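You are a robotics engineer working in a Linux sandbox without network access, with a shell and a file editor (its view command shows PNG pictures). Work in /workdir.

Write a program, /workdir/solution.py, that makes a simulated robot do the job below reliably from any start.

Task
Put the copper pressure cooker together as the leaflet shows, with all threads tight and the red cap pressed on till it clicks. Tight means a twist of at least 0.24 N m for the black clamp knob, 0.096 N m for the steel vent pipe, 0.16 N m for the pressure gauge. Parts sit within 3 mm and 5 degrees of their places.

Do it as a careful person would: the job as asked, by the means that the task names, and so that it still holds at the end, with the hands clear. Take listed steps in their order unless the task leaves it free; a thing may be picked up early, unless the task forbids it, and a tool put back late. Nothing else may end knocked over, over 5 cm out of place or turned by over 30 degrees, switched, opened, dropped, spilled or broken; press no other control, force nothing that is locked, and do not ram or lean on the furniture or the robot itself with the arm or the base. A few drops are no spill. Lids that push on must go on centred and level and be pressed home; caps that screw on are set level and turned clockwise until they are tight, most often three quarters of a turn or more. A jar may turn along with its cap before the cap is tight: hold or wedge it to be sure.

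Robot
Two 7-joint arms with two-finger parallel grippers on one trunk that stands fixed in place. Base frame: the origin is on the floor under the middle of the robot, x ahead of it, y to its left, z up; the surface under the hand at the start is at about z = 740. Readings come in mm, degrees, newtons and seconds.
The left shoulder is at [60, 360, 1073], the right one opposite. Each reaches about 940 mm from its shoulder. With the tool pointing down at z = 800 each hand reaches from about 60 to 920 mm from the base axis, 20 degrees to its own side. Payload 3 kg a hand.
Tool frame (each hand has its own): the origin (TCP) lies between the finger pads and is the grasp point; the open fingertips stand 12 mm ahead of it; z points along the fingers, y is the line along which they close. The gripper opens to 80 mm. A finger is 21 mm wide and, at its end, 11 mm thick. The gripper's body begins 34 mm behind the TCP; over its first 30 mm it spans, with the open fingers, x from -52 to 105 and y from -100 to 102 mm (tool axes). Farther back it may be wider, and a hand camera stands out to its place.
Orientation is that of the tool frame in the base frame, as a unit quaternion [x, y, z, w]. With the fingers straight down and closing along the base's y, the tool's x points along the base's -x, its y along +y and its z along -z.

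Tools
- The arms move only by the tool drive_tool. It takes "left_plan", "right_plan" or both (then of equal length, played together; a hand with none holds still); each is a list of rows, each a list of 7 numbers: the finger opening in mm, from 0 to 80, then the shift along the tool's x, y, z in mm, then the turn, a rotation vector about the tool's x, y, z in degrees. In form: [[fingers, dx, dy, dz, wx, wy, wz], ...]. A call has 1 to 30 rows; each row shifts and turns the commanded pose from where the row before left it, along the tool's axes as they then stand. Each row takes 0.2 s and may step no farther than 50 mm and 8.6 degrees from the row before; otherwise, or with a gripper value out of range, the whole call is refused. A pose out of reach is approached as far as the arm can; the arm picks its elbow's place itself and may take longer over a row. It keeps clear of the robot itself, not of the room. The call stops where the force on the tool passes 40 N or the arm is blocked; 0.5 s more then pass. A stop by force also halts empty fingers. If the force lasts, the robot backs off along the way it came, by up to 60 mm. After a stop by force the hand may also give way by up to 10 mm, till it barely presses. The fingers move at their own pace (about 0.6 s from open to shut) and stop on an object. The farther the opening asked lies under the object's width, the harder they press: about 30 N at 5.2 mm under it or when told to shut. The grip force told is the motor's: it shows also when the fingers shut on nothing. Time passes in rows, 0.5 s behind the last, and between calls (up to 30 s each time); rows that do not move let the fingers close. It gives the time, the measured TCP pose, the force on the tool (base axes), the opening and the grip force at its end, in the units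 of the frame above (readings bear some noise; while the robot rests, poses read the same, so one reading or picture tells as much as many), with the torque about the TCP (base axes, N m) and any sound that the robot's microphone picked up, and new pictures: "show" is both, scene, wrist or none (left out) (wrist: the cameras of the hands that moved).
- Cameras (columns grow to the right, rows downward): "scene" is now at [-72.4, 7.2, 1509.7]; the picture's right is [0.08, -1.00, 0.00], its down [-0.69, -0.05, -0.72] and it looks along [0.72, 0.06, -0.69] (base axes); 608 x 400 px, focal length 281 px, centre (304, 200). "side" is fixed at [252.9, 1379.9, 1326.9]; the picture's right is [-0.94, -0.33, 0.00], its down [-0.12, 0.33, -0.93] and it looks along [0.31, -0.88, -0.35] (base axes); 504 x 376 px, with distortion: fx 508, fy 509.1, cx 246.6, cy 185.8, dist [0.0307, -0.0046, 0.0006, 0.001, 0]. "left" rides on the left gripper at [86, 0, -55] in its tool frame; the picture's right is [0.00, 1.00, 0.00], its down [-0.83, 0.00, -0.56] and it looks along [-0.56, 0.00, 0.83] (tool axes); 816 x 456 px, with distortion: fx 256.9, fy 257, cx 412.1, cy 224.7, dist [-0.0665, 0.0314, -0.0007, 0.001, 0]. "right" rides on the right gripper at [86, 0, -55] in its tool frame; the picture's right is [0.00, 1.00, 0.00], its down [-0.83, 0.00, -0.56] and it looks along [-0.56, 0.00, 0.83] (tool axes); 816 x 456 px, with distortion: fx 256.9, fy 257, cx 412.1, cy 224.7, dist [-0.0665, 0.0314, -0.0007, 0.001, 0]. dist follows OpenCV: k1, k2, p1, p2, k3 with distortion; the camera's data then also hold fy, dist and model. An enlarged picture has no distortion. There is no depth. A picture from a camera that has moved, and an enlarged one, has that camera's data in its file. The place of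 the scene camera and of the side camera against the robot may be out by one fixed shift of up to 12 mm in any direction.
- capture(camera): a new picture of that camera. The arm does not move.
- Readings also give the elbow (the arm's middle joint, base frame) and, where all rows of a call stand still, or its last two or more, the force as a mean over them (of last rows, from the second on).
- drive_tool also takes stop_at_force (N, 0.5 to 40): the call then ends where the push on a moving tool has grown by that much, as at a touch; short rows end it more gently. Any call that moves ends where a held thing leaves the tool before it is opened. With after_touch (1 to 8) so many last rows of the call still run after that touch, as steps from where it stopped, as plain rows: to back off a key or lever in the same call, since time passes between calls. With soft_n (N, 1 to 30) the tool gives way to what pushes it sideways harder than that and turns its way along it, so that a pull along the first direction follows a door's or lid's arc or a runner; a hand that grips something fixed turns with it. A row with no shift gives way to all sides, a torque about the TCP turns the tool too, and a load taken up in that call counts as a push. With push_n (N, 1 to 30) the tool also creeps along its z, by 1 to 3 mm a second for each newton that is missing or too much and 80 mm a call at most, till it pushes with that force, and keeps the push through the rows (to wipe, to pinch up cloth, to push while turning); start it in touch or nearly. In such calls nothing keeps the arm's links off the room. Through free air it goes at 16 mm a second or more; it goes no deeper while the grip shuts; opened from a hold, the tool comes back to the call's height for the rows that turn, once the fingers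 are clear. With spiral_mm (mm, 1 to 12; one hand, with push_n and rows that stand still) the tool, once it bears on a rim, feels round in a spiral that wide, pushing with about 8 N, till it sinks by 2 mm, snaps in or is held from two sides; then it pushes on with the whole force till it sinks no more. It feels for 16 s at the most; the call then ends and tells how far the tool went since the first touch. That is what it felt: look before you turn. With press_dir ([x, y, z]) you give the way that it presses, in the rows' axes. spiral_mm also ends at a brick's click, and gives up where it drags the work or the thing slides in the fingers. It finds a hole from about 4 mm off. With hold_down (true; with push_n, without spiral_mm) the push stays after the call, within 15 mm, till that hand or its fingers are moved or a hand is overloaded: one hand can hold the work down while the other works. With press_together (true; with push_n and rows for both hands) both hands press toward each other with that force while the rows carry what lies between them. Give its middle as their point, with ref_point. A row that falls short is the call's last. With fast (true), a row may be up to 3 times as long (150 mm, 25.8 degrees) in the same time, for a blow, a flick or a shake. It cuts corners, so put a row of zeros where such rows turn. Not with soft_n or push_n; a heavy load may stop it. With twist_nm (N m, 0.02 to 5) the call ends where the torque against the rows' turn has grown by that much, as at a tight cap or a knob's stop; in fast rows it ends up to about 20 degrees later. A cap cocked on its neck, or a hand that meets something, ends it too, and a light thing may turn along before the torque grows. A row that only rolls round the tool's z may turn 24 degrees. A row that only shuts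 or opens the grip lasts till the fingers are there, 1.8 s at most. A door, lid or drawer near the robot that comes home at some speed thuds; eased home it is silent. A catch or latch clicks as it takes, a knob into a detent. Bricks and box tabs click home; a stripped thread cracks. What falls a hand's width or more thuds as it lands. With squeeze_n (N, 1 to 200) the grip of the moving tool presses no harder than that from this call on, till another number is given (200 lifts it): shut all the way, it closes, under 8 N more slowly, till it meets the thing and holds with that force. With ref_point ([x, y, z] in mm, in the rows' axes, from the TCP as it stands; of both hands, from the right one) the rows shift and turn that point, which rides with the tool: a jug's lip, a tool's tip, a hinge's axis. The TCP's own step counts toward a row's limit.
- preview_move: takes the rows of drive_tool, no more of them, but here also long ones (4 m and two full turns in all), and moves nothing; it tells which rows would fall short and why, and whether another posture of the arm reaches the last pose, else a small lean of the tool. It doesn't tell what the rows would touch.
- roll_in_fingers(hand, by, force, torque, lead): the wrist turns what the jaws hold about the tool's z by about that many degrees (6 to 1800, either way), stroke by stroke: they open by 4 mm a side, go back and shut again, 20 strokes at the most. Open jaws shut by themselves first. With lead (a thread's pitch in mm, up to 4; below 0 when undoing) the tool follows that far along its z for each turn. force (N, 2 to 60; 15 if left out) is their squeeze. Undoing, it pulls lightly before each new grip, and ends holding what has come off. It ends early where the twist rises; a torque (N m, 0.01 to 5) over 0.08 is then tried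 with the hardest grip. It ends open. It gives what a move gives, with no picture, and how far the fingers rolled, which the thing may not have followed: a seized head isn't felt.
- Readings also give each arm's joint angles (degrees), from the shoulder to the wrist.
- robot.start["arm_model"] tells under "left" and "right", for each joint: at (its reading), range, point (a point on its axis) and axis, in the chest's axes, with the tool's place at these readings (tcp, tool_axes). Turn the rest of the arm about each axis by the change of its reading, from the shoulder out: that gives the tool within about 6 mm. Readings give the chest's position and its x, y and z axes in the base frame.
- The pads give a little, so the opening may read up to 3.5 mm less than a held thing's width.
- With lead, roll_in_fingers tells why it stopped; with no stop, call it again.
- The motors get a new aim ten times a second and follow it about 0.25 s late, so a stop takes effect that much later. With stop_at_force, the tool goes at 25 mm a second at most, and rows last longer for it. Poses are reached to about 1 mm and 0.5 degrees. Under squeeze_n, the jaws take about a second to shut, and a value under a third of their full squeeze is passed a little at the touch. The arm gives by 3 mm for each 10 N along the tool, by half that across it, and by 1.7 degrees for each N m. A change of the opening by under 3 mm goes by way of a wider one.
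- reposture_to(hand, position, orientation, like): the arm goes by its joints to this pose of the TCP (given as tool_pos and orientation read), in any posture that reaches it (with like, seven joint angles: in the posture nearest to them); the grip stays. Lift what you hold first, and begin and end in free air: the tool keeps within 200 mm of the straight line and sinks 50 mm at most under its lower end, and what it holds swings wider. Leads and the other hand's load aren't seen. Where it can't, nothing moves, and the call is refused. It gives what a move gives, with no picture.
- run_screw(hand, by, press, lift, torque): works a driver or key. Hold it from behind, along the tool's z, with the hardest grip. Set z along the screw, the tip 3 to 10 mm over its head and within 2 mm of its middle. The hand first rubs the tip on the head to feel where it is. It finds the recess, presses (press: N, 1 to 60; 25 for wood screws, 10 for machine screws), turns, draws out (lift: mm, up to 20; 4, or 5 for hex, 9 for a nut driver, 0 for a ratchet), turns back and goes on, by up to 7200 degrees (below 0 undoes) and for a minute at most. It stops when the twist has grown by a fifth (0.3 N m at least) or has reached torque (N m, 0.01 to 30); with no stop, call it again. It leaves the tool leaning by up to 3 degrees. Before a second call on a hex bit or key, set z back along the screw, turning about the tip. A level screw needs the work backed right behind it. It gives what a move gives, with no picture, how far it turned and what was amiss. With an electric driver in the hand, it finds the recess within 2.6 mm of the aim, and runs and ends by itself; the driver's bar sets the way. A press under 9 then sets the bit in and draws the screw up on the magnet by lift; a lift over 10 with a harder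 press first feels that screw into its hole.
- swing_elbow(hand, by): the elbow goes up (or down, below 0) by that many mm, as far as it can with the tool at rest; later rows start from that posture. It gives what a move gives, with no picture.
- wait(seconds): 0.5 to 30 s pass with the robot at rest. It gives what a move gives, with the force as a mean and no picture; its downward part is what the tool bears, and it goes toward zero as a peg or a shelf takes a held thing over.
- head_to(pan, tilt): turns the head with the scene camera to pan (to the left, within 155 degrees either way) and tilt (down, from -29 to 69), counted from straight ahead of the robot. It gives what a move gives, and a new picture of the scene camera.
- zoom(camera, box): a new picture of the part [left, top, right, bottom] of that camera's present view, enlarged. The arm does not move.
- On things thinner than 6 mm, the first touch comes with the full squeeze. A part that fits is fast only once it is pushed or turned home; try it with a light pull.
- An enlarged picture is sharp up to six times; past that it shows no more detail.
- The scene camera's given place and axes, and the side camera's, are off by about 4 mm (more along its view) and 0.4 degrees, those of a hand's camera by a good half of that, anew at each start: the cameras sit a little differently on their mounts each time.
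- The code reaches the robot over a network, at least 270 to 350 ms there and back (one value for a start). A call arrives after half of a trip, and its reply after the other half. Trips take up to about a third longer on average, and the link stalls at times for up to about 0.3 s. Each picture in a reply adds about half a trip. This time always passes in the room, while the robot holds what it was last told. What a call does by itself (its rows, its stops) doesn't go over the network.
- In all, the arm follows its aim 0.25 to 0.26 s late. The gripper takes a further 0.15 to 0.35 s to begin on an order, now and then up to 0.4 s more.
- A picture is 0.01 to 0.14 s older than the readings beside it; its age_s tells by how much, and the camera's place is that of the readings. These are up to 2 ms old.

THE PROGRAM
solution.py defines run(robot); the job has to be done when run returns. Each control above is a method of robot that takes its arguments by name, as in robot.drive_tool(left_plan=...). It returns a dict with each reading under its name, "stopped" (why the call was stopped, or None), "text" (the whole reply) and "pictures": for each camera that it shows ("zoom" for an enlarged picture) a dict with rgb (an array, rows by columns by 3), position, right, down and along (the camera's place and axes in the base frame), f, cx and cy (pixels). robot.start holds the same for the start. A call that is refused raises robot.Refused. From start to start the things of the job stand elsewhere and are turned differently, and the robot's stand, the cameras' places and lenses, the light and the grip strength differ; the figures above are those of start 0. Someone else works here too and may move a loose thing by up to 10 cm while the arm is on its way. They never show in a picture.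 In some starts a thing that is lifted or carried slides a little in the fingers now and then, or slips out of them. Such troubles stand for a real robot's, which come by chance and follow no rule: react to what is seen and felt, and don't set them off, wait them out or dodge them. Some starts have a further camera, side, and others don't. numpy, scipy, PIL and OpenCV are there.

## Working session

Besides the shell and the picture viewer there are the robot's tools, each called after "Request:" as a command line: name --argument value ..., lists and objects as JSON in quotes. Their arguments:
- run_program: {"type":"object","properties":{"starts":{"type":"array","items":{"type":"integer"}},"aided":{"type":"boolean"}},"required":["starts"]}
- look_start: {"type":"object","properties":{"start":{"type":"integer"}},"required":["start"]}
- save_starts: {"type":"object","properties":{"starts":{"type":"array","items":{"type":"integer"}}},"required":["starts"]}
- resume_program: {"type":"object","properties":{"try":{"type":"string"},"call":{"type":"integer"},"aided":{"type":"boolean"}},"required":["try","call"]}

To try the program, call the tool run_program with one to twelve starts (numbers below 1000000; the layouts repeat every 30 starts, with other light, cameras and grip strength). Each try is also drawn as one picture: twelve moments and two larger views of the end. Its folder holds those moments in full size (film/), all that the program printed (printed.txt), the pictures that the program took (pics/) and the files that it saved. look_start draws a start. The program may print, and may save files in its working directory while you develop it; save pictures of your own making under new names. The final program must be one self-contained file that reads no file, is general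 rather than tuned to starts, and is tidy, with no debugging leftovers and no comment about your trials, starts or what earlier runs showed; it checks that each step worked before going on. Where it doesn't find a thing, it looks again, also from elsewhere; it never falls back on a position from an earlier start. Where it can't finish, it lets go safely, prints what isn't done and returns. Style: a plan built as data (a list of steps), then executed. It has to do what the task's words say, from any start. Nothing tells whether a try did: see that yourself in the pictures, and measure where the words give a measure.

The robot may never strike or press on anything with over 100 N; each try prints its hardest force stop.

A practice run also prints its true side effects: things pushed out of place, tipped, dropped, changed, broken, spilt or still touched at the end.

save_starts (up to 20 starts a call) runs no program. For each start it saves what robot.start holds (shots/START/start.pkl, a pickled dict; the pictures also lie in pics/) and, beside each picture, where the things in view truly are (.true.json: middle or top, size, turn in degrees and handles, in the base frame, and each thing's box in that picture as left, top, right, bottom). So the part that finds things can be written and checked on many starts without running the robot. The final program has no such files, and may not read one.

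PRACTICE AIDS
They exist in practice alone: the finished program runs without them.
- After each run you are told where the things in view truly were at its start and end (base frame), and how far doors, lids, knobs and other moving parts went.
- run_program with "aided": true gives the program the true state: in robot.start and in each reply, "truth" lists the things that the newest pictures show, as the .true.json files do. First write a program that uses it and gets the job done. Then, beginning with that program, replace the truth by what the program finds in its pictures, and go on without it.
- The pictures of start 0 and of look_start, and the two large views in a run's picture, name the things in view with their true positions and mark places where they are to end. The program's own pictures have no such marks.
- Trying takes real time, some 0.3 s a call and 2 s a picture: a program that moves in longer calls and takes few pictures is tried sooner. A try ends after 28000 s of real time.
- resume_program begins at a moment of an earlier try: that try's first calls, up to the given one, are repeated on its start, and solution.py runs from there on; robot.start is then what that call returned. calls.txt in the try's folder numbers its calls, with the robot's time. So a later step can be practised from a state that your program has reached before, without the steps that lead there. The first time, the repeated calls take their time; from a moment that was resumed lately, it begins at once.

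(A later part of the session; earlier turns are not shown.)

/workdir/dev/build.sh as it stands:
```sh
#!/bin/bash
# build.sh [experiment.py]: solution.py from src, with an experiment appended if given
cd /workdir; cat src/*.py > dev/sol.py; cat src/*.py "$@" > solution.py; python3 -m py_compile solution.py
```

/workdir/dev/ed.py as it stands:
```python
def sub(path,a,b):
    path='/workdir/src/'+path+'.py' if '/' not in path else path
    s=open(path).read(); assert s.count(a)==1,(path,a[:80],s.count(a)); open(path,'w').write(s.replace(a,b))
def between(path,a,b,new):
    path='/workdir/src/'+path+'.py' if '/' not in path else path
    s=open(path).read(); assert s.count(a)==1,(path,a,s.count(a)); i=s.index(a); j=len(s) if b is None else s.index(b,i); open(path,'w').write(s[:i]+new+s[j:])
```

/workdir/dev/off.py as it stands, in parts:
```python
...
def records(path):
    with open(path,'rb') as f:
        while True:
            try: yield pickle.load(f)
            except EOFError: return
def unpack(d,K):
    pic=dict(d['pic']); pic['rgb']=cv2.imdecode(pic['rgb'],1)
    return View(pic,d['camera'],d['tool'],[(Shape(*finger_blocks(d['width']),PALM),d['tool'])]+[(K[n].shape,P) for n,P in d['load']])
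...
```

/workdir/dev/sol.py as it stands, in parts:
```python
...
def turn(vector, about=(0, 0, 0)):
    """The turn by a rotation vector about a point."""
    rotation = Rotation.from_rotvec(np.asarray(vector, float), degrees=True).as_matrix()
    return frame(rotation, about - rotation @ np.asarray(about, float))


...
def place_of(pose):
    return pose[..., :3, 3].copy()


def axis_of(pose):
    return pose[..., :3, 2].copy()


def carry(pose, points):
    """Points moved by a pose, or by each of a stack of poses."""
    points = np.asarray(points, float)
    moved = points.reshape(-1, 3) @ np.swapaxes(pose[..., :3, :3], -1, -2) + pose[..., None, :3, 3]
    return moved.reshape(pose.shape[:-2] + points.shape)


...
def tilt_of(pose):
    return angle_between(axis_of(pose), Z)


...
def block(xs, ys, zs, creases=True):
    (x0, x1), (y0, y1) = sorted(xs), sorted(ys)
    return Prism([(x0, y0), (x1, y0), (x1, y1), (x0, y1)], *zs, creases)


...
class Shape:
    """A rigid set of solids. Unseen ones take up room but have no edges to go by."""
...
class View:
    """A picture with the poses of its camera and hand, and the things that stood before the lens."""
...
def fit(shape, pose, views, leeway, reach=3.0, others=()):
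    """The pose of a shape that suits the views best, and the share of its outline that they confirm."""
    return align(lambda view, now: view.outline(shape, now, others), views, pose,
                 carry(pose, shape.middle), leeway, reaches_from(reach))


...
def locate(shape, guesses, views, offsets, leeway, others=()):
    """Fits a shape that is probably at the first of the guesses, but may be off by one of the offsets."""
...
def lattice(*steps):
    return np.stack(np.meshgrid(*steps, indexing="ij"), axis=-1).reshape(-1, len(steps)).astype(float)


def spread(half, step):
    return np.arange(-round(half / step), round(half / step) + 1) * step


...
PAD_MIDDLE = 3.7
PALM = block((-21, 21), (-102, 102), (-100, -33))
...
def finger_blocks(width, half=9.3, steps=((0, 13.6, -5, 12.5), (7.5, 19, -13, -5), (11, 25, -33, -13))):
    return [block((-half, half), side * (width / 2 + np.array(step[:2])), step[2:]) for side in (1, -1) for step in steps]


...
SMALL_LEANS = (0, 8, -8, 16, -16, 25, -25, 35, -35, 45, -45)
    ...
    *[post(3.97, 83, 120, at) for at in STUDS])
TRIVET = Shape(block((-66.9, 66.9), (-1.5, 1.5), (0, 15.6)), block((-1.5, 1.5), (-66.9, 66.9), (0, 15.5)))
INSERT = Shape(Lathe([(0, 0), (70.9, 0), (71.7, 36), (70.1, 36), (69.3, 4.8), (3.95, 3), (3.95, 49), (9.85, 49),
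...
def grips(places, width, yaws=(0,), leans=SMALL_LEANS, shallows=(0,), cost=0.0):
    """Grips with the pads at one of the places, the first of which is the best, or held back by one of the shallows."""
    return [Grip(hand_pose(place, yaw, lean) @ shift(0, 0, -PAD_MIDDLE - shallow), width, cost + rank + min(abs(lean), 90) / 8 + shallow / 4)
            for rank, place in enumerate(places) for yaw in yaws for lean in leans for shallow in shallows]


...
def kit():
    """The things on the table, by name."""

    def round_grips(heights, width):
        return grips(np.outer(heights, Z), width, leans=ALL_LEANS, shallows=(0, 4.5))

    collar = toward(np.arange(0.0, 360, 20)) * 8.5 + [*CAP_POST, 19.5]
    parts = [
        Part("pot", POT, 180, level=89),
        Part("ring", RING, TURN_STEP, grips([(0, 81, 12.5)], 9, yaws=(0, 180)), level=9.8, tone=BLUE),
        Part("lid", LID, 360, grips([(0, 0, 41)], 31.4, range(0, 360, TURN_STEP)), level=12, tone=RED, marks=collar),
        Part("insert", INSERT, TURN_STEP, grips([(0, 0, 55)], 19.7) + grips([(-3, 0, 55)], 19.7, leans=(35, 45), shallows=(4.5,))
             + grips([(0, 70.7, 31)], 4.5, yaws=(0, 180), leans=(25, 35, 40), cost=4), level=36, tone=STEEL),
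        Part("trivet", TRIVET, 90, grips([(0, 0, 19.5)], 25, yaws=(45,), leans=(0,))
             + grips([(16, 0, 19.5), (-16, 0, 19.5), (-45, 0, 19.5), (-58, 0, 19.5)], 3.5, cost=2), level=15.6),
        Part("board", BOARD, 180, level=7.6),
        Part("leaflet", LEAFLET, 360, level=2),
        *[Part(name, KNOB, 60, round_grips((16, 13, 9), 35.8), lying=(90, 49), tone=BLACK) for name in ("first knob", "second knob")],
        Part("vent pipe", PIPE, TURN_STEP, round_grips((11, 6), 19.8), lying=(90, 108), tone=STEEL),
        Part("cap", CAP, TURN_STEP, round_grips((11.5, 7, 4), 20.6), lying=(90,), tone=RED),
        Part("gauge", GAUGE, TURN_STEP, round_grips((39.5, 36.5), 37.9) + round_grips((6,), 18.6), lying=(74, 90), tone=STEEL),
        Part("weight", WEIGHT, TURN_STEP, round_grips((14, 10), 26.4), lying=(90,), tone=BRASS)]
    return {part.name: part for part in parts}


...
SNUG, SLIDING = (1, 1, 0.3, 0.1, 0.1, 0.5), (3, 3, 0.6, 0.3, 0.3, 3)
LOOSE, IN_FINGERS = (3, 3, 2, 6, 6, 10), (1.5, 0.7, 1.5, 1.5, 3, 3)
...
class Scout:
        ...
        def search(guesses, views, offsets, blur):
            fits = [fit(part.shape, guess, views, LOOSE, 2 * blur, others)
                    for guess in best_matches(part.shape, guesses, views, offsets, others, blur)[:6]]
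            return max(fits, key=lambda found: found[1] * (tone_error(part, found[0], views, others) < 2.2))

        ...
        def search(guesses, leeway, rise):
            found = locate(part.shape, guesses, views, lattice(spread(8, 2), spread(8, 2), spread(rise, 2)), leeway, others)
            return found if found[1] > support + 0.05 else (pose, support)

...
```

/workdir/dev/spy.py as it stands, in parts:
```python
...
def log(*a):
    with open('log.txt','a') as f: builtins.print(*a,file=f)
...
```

```bash
cd /workdir; cat > dev/t5.py <<'E'
import re,glob,numpy as np
def vec(s): return np.array([float(x) for x in s.split()])
R={}
for f in sorted(glob.glob('runs/036_*/log.txt')):
    h=[]
    for l in open(f):
        m=re.search(r'c(\d+) .*hold trivet\s+d\[([^\]]*)\].* s(\S+)',l)
        if m: h.append((vec(m[2]),m[3],m[1]))
        m=re.search(r'RESULT (\S+) \[([^\]]*)\]',l)
        if m:
            d=sum(x[0] for x in h[-3:]); R.setdefault(m[1],[]).append(f"{d[0]:+.1f},{d[2]:+.1f}>{vec(m[2])[0]:+.1f}({f.split('start')[1].split('/')[0]}c{h[-3][2]})"); h=[]
for k,v in R.items(): print(k,' '.join(sorted(v,key=lambda s:float(s.split(',')[0]))))
E
python3 dev/t5.py; grep "hold trivet" runs/035_start2/log.txt | cut -c1-100; grep -A4 "RESULT C \[-8.6" runs/036_start21/log.txt | cut -c1-130; ls runs/036_start2/d008*
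```

```text
B -3.0,+0.7>-0.7(5c308) -2.9,+0.9>-1.3(21c93) -2.9,+1.1>-0.5(5c193) -2.9,+0.3>-0.5(5c422) -2.8,+0.9>-3.1(2c88) -2.7,+1.0>+0.1(2c443) -2.7,+1.3>-2.5(21c341) -2.7,+0.8>-0.2(5c87) -2.6,+1.5>-1.4(7c206) -2.3,+1.8>-2.0(21c465) -2.0,+1.5>-2.6(21c218) -1.6,+0.5>+0.7(7c421) -1.4,+0.4>-0.6(7c94) -1.2,+1.5>-0.0(2c306) -1.2,+0.0>-1.2(7c312) -0.7,+0.7>+1.5(2c196)
B5 -2.8,-0.0>-1.9(5c445) -2.5,+0.7>-0.8(5c224) -2.1,+0.8>-0.0(5c106) -2.1,+1.2>+0.3(5c331) -2.0,+1.6>-2.3(21c485) -1.8,+0.0>-0.2(7c114) -1.6,+0.7>+0.3(7c232) -1.3,+1.0>-1.0(2c461) -1.2,+0.0>+0.5(2c109) -1.2,-0.1>-0.2(21c242) -1.1,-1.3>+0.7(2c330) -1.1,+0.2>+0.1(7c331) -0.8,-0.2>+0.8(2c216) -0.8,+0.4>+0.1(21c363) -0.7,-0.3>-0.7(21c118) -0.5,+0.2>+0.3(7c442)
C -0.7,+0.0>-0.0(21c264) -0.5,+0.3>+1.8(21c391) -0.3,+0.2>-8.6(21c509) -0.3,+0.0>+0.7(7c136) -0.3,-0.3>-0.7(7c464) -0.2,-0.2>-0.5(7c252) -0.1,-0.2>-1.6(2c239) -0.1,+0.3>+0.1(2c357) +0.0,+0.1>-0.7(2c134) +0.0,-0.6>-0.1(21c139) +0.1,-0.4>+0.3(2c487) +0.1,-0.3>+0.0(5c130) +0.1,-0.2>+1.6(5c353) +0.1,+0.0>+1.4(7c353) +0.3,-0.2>+0.2(5c470) +0.4,-0.8>-0.1(5c246)
D -2.4,+0.1>-0.0(7c489) -2.1,+0.7>-0.3(21c289) -2.1,+0.3>+0.7(7c272) -2.1,+0.2>-0.2(7c381) -2.0,+0.6>+0.0(21c536) -1.9,+0.1>+1.6(5c494) -1.8,+0.0>+1.0(2c258) -1.8,+0.3>+0.5(5c266) -1.7,-0.2>+1.4(2c154) -1.7,+0.1>-0.1(5c378) -1.6,+0.6>+0.4(21c413) -1.5,+0.7>-0.2(7c159) -1.3,+0.2>+0.9(2c381) -1.0,-0.1>+1.0(5c150) -0.7,-0.4>+0.4(21c170)
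E -3.5,+1.4>-2.3(5c174) -1.4,+0.1>-0.6(5c525) -1.3,+0.5>-0.1(5c400) -0.9,+0.6>+0.3(5c286) -0.8,+0.4>-0.3(21c192) -0.8,+0.1>-0.2(21c315) -0.8,+1.1>-0.4(7c182) -0.6,-0.2>-0.2(21c561) -0.4,-0.4>+0.5(2c281) -0.4,+0.8>-0.2(7c291) -0.3,-0.9>+0.5(2c540) -0.3,-0.4>-0.1(7c508) -0.1,-0.6>+0.1(2c172) +0.3,+0.8>-0.3(21c441) +0.3,-0.7>+0.6(7c399)
[195s c66 cpu91]   hold trivet  d[-0.   0.8 -0.6] r[-0.2  0.1 -0.1] s0.82 w2.2
[199s c68 cpu91]   hold trivet  d[ 0.1 -0.   0.2] r[ 0.2 -0.2 -0.1] s0.84 w2.2
[262s c86 cpu132]   hold trivet  d[ 0.   0.1 -0.3] r[-0.1 -0.3 -0.4] s0.66 w2.0
[269s c90 cpu134]   hold trivet  d[-0.   0.1  0. ] r[ 0.1 -0.3 -0. ] s0.70 w2.0
[276s c94 cpu137]   hold trivet  d[-0.  0. -0.] r[-0.   0.1 -0. ] s0.69 w2.0
RESULT C [-8.6 -0.2] spin 0.1 tilt 0.2 w 2.2
[872s c524 cpu120]   track trivet [802.9 430.9 739.6] T0.3 y0.2 d[ 0.6  0.  -0.9] r[-0.   0.3 -0.1] s0.60
[877s c526 cpu121]   track trivet [802.7 431.2 740.1] T0.2 y0.2 d[ 0.3 -0.2 -0.6] r[-0.1  0.2 -0.1] s0.62
[886s c531 cpu121]   lower 12.0 touch=False F[-0.5 -0.3 -0.4] [802.4 431.  764.1]
[892s c536 cpu121]   hold trivet  d[-1.9 -0.1  0.5] r[0.2 0.4 0.1] s0.64 w24.6
runs/036_start2/d0088_hold_trivet.jpg
```

```bash
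cd /workdir; python3 -c "
import cv2,numpy as np,glob
f=['runs/036_start2/d0088_hold_trivet.jpg','runs/036_start5/d0174_hold_trivet.jpg','runs/036_start21/d0517_hold_trivet.jpg','runs/036_start2/d0172_hold_trivet.jpg']
I=[cv2.imread(x) for x in f]; cv2.imwrite('v/h.png',np.vstack([np.hstack(I[:2]),np.hstack(I[2:])]))"
```

```text
(no output)
```

View /workdir/v/h.png

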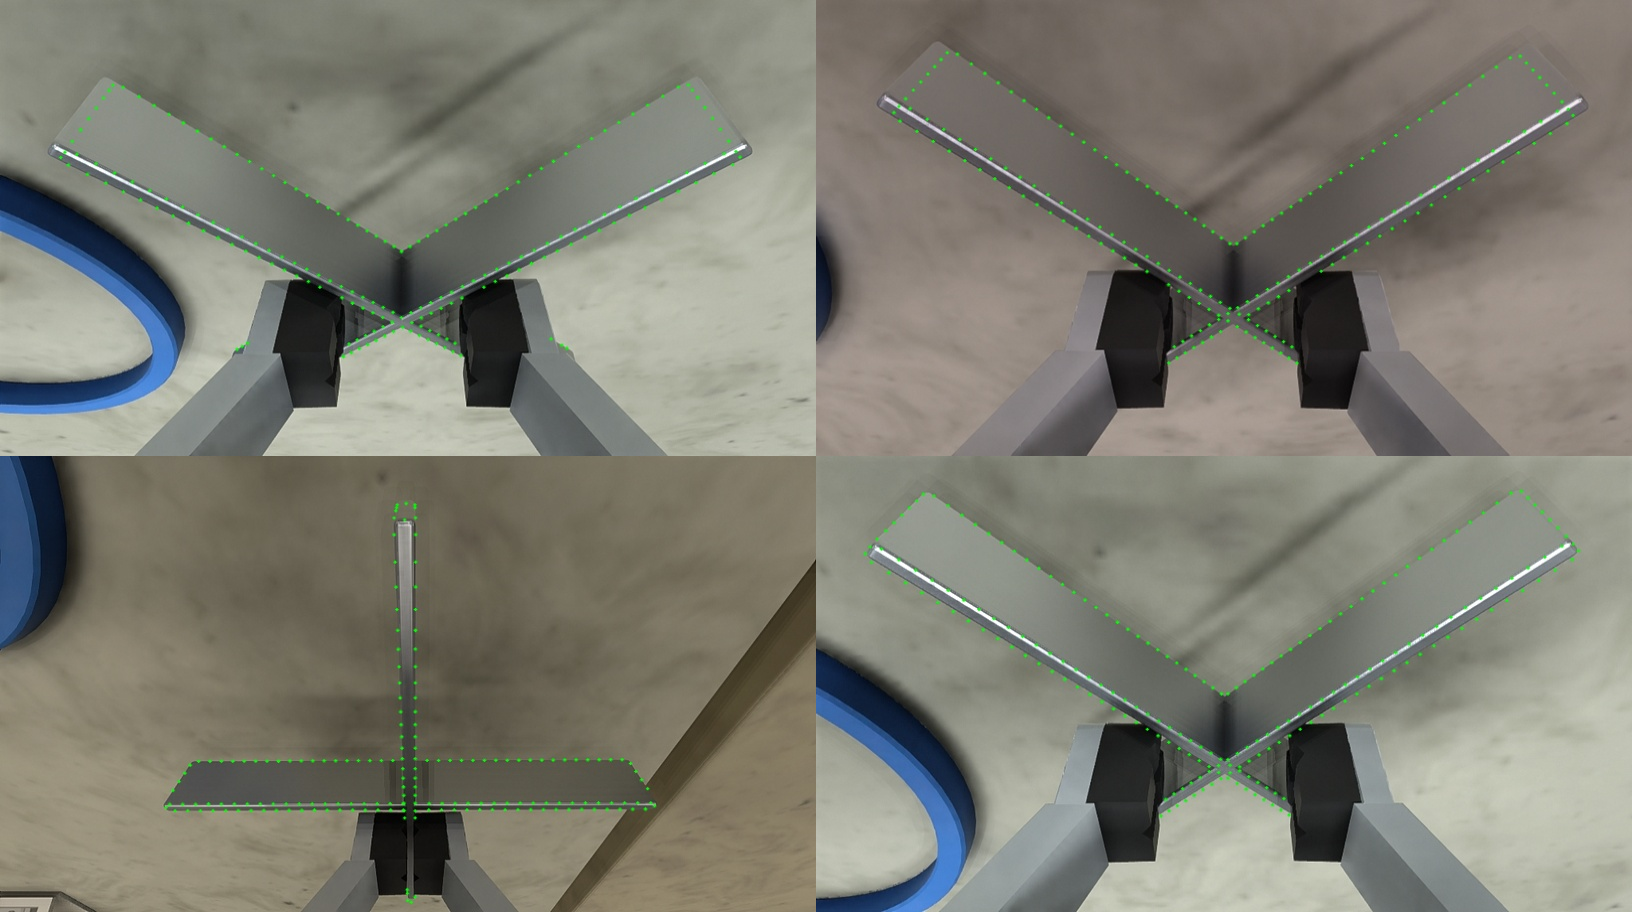

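```bash
cd /workdir/dev; grep -l "left the tool" ../runs/036_*/log.txt; cat > t6.py <<'E'
from off import *
import sol
recs=[]
for s in (2,7,5,21):
    prev=None
    for r in records(f'/workdir/runs/036_start{s}/views.pkl'):
        if r['tag']=='hold' and r['views'][0]['width']>15 and (prev is None or r['n']-prev>12): recs.append((s,r))
        if r['tag']=='hold': prev=r['n']
K=kit(); print(len(recs))
def bars(w,h,L=66.9,cr=True): return Shape(block((-L,L),(-w,w),(0,h),cr),block((-w,w),(-L,L),(0,h-.1),cr))
V={'now':(TRIVET,IN_FINGERS),'nocrease':(bars(1.5,15.6,cr=False),IN_FINGERS),'h16':(bars(1.5,16),IN_FINGERS),'h16nc':(bars(1.5,16,cr=False),IN_FINGERS),'h15.2':(bars(1.5,15.2),IN_FINGERS),'w1.3':(bars(1.3,15.6),IN_FINGERS),'w1.3nc':(bars(1.3,15.6,cr=False),IN_FINGERS),'stiff':(TRIVET,(0.1,.7,1.5,1.5,3,3))}
for k,(sh,lee) in V.items():
    E={}
    for s,r in recs:
        d=r['views'][0]; pic=dict(d['pic']); pic['rgb']=cv2.imdecode(pic['rgb'],1)
        v=View(pic,d['camera'],d['tool'],[(Shape(*finger_blocks(d['width']),PALM),d['tool'])])
        P,sup=fit(sh,r['guess'],[v],lee,2.5)
        lean=round(180-tilt_of(r['guess'])); lean=min((0,5,8,16),key=lambda l:abs(l-lean))
        E.setdefault(lean,[]).append((carry(P,[0,0,13.3])[0],sup,carry(r['guess'],[0,0,13.3])[0]))
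    print(k.ljust(9),*[f"L{l}: {np.mean(e,0)[0]:+.2f}±{np.std(e,0)[0]:.2f} [{np.min(e,0)[0]:+.1f},{np.max(e,0)[0]:+.1f}] s{np.mean(e,0)[1]:.2f} |" for l,e in sorted(E.items())],flush=True)
print('guess',*[f"L{l}: {np.mean(e,0)[2]:+.2f}±{np.std(e,0)[2]:.2f}" for l,e in sorted(E.items())])
E
python3 t6.py
```

```text
../runs/036_start2/log.txt
62
now       L0: -0.24±0.24 [-0.8,-0.1] s0.56 | L5: -0.33±0.33 [-1.1,+0.0] s0.68 | L8: -0.32±0.37 [-1.0,+0.1] s0.71 | L16: +0.22±0.25 [-0.5,+0.5] s0.66 |
nocrease  L0: -0.02±0.10 [-0.2,+0.2] s0.47 | L5: +0.02±0.10 [-0.3,+0.1] s0.53 | L8: +0.05±0.21 [-0.6,+0.3] s0.57 | L16: +0.19±0.21 [-0.4,+0.5] s0.72 |
h16       L0: -0.23±0.19 [-0.7,-0.0] s0.51 | L5: -0.07±0.14 [-0.5,+0.0] s0.52 | L8: +0.05±0.15 [-0.4,+0.2] s0.50 | L16: +0.44±0.07 [+0.3,+0.5] s0.54 |
h16nc     L0: -0.04±0.13 [-0.4,+0.2] s0.48 | L5: +0.11±0.10 [-0.2,+0.3] s0.47 | L8: +0.24±0.06 [+0.1,+0.4] s0.47 | L16: +0.49±0.14 [+0.3,+0.8] s0.49 |
h15.2     L0: -0.12±0.04 [-0.2,-0.1] s0.70 | L5: -0.07±0.06 [-0.2,+0.0] s0.74 | L8: +0.04±0.07 [-0.1,+0.2] s0.76 | L16: +0.41±0.08 [+0.2,+0.6] s0.73 |
w1.3      L0: -0.08±0.05 [-0.2,-0.0] s0.73 | L5: -0.04±0.10 [-0.4,+0.1] s0.74 | L8: +0.08±0.06 [-0.1,+0.2] s0.74 | L16: +0.36±0.07 [+0.2,+0.5] s0.74 |
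w1.3nc    L0: +0.06±0.11 [-0.1,+0.2] s0.55 | L5: +0.05±0.09 [-0.1,+0.2] s0.61 | L8: +0.20±0.16 [+0.0,+0.6] s0.64 | L16: +0.34±0.08 [+0.2,+0.5] s0.76 |
stiff     L0: +0.10±0.29 [-0.5,+0.6] s0.56 | L5: +0.45±0.31 [-0.0,+1.0] s0.58 | L8: +0.79±0.32 [+0.1,+1.5] s0.59 | L16: +1.68±0.44 [+0.9,+2.3] s0.53 |
guess L0: +0.12±0.29 L5: +0.50±0.31 L8: +0.82±0.32 L16: +1.73±0.44
```

```bash
cd /workdir/dev; cat > t6.py <<'E'
from off import *
recs=[]; tr=[]
for run in sorted(glob.glob('/workdir/runs/03[356]_*')):
    prev=None
    for r in records(run+'/views.pkl'):
        if r.get('name')=='trivet' and r['tag']=='hold':
            if prev is None or r['n']-prev>12: recs.append((run,r))
            prev=r['n']
        if r['tag']=='survey' and r['n']<60: tr.append(r)
K=kit(); print(len(recs),len(tr))
def bars(w,h,L=66.9,cr=True): return Shape(block((-L,L),(-w,w),(0,h),cr),block((-w,w),(-L,L),(0,h-.1),cr))
V=[{'now':TRIVET,'w1.3':bars(1.3,15.6)},{'w1.35h15.4':bars(1.35,15.4),'w1.25h15.5':bars(1.25,15.5)}][int(sys.argv[1])]
for k,sh in V.items():
    E={}
    for s,r in recs:
        d=r['views'][0]; pic=dict(d['pic']); pic['rgb']=cv2.imdecode(pic['rgb'],1)
        v=View(pic,d['camera'],d['tool'],[(Shape(*finger_blocks(d['width']),PALM),d['tool'])])
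        g=r['guess']; guesses=[turn(Y*a,Z*PAD_MIDDLE)@g for a in (0,-7,7,-14,14,-22,22)]
        a,b=(locate(sh,guesses,[v],o,IN_FINGERS) for o in (np.outer(np.arange(-2,13),-axis_of(g)),lattice(spread(10,2),[0],spread(10,2))))
        P,sup=b if b[1]>a[1]+.06 else a
        lean=round(180-tilt_of(g)); lean=min((0,5,8,16),key=lambda l:abs(l-lean))
        if d['width']>15: E.setdefault(lean,[]).append((carry(P,[0,0,13.3])[0],sup))
        else: E.setdefault(99,[]).append((carry(P,[0,0,13.3])[0]-carry(g,[0,0,13.3])[0],sup))
    print(k.ljust(9),*[f"L{l}: {np.median(e,0)[0]:+.2f}±{np.std(e,0)[0]:.2f} [{np.min(e,0)[0]:+.1f},{np.max(e,0)[0]:+.1f}] s{np.mean(e,0)[1]:.2f} |" for l,e in sorted(E.items())],flush=True)
    S=[]
    for r in tr:
        W=[unpack(d,K) for d in r['views']]; P=r['poses']['trivet']; W=sorted(W,key=lambda v:np.linalg.norm(v.eye-place_of(P)))[:4]
        S.append(fit(sh,P,W,SLIDING,5)[1])
    print('   survey support',np.mean(S),np.min(S))
E
(python3 t6.py 0 > /tmp/a.txt & python3 t6.py 1 > /tmp/b.txt; wait); cat /tmp/a.txt /tmp/b.txt
```

```text
107 19
now       L0: -0.14±0.66 [-3.2,+0.0] s0.58 | L5: -0.20±0.33 [-1.1,+0.0] s0.68 | L8: -0.41±0.60 [-2.3,+0.1] s0.72 | L16: +0.31±0.25 [-0.5,+0.5] s0.66 | L99: -0.13±1.36 [-7.4,+0.6] s0.72 |
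   survey support 0.5503309667110443 0.4410279095172882
w1.3      L0: -0.05±0.13 [-0.6,+0.0] s0.72 | L5: -0.02±0.10 [-0.4,+0.1] s0.74 | L8: +0.10±0.06 [-0.1,+0.2] s0.74 | L16: +0.35±0.07 [+0.2,+0.5] s0.74 | L99: +0.05±1.37 [-7.3,+0.6] s0.71 |
   survey support 0.5509758450483021 0.45052042603492737
107 19
w1.35h15.4 L0: -0.03±0.03 [-0.1,+0.0] s0.72 | L5: +0.02±0.04 [-0.1,+0.1] s0.75 | L8: +0.13±0.06 [-0.0,+0.2] s0.75 | L16: +0.43±0.07 [+0.3,+0.5] s0.71 | L99: -0.04±1.24 [-7.3,+0.5] s0.72 |
   survey support 0.5538056884941301 0.4576440751552582
w1.25h15.5 L0: +0.01±0.03 [-0.0,+0.1] s0.72 | L5: +0.07±0.03 [+0.0,+0.1] s0.74 | L8: +0.17±0.05 [+0.1,+0.2] s0.74 | L16: +0.44±0.06 [+0.3,+0.5] s0.76 | L99: +0.05±1.26 [-7.2,+1.2] s0.70 |
   survey support 0.5550519526004791 0.4465724527835846
```

```bash
cd /workdir/dev; python3 - <<'E'
from ed import *
sub('f_parts','TRIVET = Shape(block((-66.9, 66.9), (-1.5, 1.5), (0, 15.6)), block((-1.5, 1.5), (-66.9, 66.9), (0, 15.5)))',
 'TRIVET = Shape(block((-66.9, 66.9), (-1.35, 1.35), (0, 15.4)), block((-1.35, 1.35), (-66.9, 66.9), (0, 15.3)))')
sub('f_parts','''grips([(0, 0, 19.5)], 25, yaws=(45,), leans=(0,))
             + grips([(16, 0, 19.5), (-16, 0, 19.5), (-45, 0, 19.5), (-58, 0, 19.5)], 3.5, cost=2), level=15.6),''',
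'''grips([(0, 0, 13.5)], 25, yaws=(45,), leans=SMALL_LEANS[:5], shallows=(5.8,))
             + grips([(16, 0, 19.5), (-16, 0, 19.5), (-45, 0, 19.5), (-58, 0, 19.5)], 3.5, cost=3), level=15.4),''')
E
cd ..; dev/build.sh; python3 - <<'E'
import re,glob,numpy as np
np.set_printoptions(precision=1,suppress=True,sign=' ')
for f in sorted(glob.glob('runs/0[23]*/log.txt')):
    if int(f[5:8])<28: continue
    so=None; ev=[]
    for l in open(f):
        if 'MOUNT insert' in l: ev=[]
        if ' lower ' in l: ev.append(re.search(r'touch=(.)',l)[1]+re.search(r'F\[([^\]]*)\]',l)[1].replace('  ',' '))
        if 'STIR' in l: ev.append('STIR')
        m=re.search(r'set_on \[([^\]]*)\]',l)
        if m: so=np.array(m[1].split(),float)
        m=re.search(r'INSPECTED insert \[([^\]]*)\].*TRUE insert \[([^\]]*)\].*TRUE pot \[([^\]]*)\]',l)
        if m:
            a=np.array(m[1].split(),float)[:2]; t=(np.array(eval(m[2]))-np.array(eval(m[3])))[:2]
            print(f[5:16],'set',np.array([so[1],-so[0]]),'z %.0f'%so[2],'meas',a,'true',t,ev[-2:] if so[2]<25 else '')
E
```

```text
029_start10 set [ 0.4  0.1] z 29 meas [-0.1  0.4] true [ 0.  0.] 
029_start11 set [ 0.4  2.1] z 21 meas [ 0.4  2.2] true [ 0.  2.] ['F0. 0. 1.1', 'T 0.  0.2 -0.8']
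029_start12 set [-0.5 -0.2] z 29 meas [-0.7 -2.2] true [ 0. -3.] 
029_start13 set [ 0.6  0.6] z 21 meas [ 0.7  0.6] true [ 1.  1.] ['F-0.2 -0.6 -0.2', 'T 0.9 -0.4 0.1']
029_start14 set [ 1.1  1.1] z 21 meas [ 1.1  1.3] true [ 1.  1.] ['F-0.6 -0.3 -0.7', 'T-0.5 -0.9 0.1']
029_start15 set [ 1.2  1.9] z 21 meas [ 0.   1.6] true [ 0.  1.] ['F0.1 0. 0.2', 'T-0.9 0.1 0.2']
029_start16 set [ 0.1 -0.2] z 29 meas [ 1.4  0.1] true [ 1.  0.] 
029_start37 set [ 2.1  0.9] z 21 meas [ 1.6  0.1] true [ 1.  1.] ['F0. 0.2 0.8', 'T0.1 0.4 0.4']
029_start8/ set [ 0.3 -0.5] z 29 meas [ 0.  -1.2] true [ 0. -1.] 
029_start9/ set [ 0.2 -1.1] z 21 meas [-0.3 -1.1] true [ 0. -2.] ['F 0.5 0.9 -0.1', 'T-1. -1.1 0.2']
030_start18 set [ 0.4  0.4] z 29 meas [ 0.5 -1.1] true [ 1. -1.] 
030_start19 set [-0.5  0.3] z 21 meas [-0.5  0.2] true [ 0.  1.] ['F-0.5 -0.1 -1.7', 'T 0.  1.2 -0.5']
030_start30 set [ 0.  0.] z 29 meas [ 0.5  0.1] true [ 1.  0.] 
030_start31 set [-0.1  0.3] z 41 meas [ 2.2 -0.6] true [ 2.  0.] 
030_start32 set [-0.2 -0.8] z 30 meas [-0.3 -0.3] true [-1. -1.] 
030_start33 set [-0.4 -0. ] z 21 meas [-0.2  1.3] true [ 0.  2.] ['F 0. -0.9 -1.8', 'T-0.2 0.  0.3']
030_start34 set [-0.1  0.5] z 29 meas [ 0.  -0.1] true [ 0.  0.] 
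030_start35 set [ 0.4  0.5] z 21 meas [ 0.3  0.5] true [ 1.  0.] ['F-0.3 -0.1 -1.6', 'T 0.3 0.2 -1.1']
030_start36 set [ 0.4 -0.2] z 21 meas [ 0.3 -0.3] true [ 0.  0.] ['F 0.2 0.3 -1.6', 'T 0.5 -0.2 -0.3']
030_start47 set [-0.4  0.2] z 30 meas [ 0.6 -0.2] true [ 1. -1.] 
032_start19 set [-0.2  0.2] z 21 meas [-0.3  0.1] true [ 0.  0.] ['F-0.6 -0.7 -1.9', 'T 0.3 0.2 -0.5']
032_start30 set [-0.1  0.2] z 29 meas [-0.2  0.2] true [ 0.  0.] 
032_start33 set [ 1.4 -0.1] z 21 meas [ 1.4 -0. ] true [ 2.  0.] ['F 0.1 -0.1 -0.9', 'T-0.9 0.  1. ']
032_start36 set [-0.1  0.6] z 21 meas [-0.6  0.4] true [-1.  1.] ['F-0.1 0.6 -1.2', 'T-0.1 -0.5 0.4']
032_start38 set [ 0.2 -0.1] z 29 meas [ 0.6 -0. ] true [ 1. -1.] 
032_start40 set [ 0.2  0. ] z 29 meas [ 0.6  0.4] true [ 1.  0.] 
032_start42 set [-0.4 -0.1] z 29 meas [ 0.3  0.4] true [ 1.  0.] 
032_start47 set [ 0.6 -0. ] z 30 meas [ 1.4  0.5] true [ 2.  0.] 
035_start14 set [-0.2 -0.1] z 21 meas [-1.1 -0. ] true [-2.  0.] ['F 0.1 0.4 -1.4', 'T-1.1 0.7 -0.4']
035_start16 set [-0.  -0.2] z 21 meas [-0.5 -0.6] true [-1. -1.] ['F 0.7 -0.2 -1.4', 'T 0.6 -0.6 0.6']
035_start2/ set [-0.1  0.3] z 21 meas [-0.2  0.2] true [-1.  0.] ['F-0.4 -0.3 -1. ', 'T-0.1 -0.3 -0.6']
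035_start22 set [ 0.   0.3] z 21 meas [ 0.1  0.2] true [ 0.  0.] ['F 0.5 0.8 -1.5', 'T 0.2 0.6 -0.4']
035_start23 set [ 1.2 -0.3] z 21 meas [ 1.2 -1.4] true [ 2. -2.] ['F-0.6 0. -2.2', 'T-0.2 -1.1 0.7']
035_start7/ set [ 0.8  0.4] z 21 meas [ 0.7  0.4] true [ 0.  0.] ['F 0.5 0.6 -1.3', 'T-0.2 -0.3 -0.4']
```

```bash
cd /workdir; ls; ls src dev; wc -l src/*
```

```text
__pycache__
dev
pics
runs
shots
solution.py
src
src_ctx8
start0
v
dev:
askew.py
big6.pkl
build.sh
cal0.py
cal1.py
cal2.py
cal3.py
cases.txt
data.py
drop.py
droptest.py
e1.py
e10.py
e11.py
e12.py
e13.py
e14.py
e15.py
e2.py
e3.py
e4.py
e5.py
e6.py
e7.py
e8.py
e9.py
ed.py
fing.py
fing2.py
flines.pkl
fpts.pkl
lib0.py
lm.py
m1.py
m2.py
m3.py
meas.py
merits.py
merits2.py
mock.py
mock2.py
mock3.py
mont.py
mounts.pkl
off.py
offs.py
offs2.py
p1.py
p2.py
p3.py
p4.py
p5.py
p6.py
pr.sh
r1.py
rhold.py
rid.py
ryaw.py
sol.py
sol_029.py
spy.py
t1.py
t2.py
t3.py
t4.py
t5.py
t6.py
tmp1.py
touch.py
tune.py
util.py
x.py
x_rim.py

src:
a_geometry.py
b_solids.py
c_vision.py
d_arm.py
e_camera.py
f_parts.py
g_cell.py
h_plan_view.py
i_scout.py
j_planner.py
k_fitter.py
l_plan.py
   137 src/a_geometry.py
   202 src/b_solids.py
   187 src/c_vision.py
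   236 src/d_arm.py
    95 src/e_camera.py
   217 src/f_parts.py
   175 src/g_cell.py
    94 src/h_plan_view.py
   229 src/i_scout.py
   164 src/j_planner.py
   334 src/k_fitter.py
    60 src/l_plan.py
  2130 total
```

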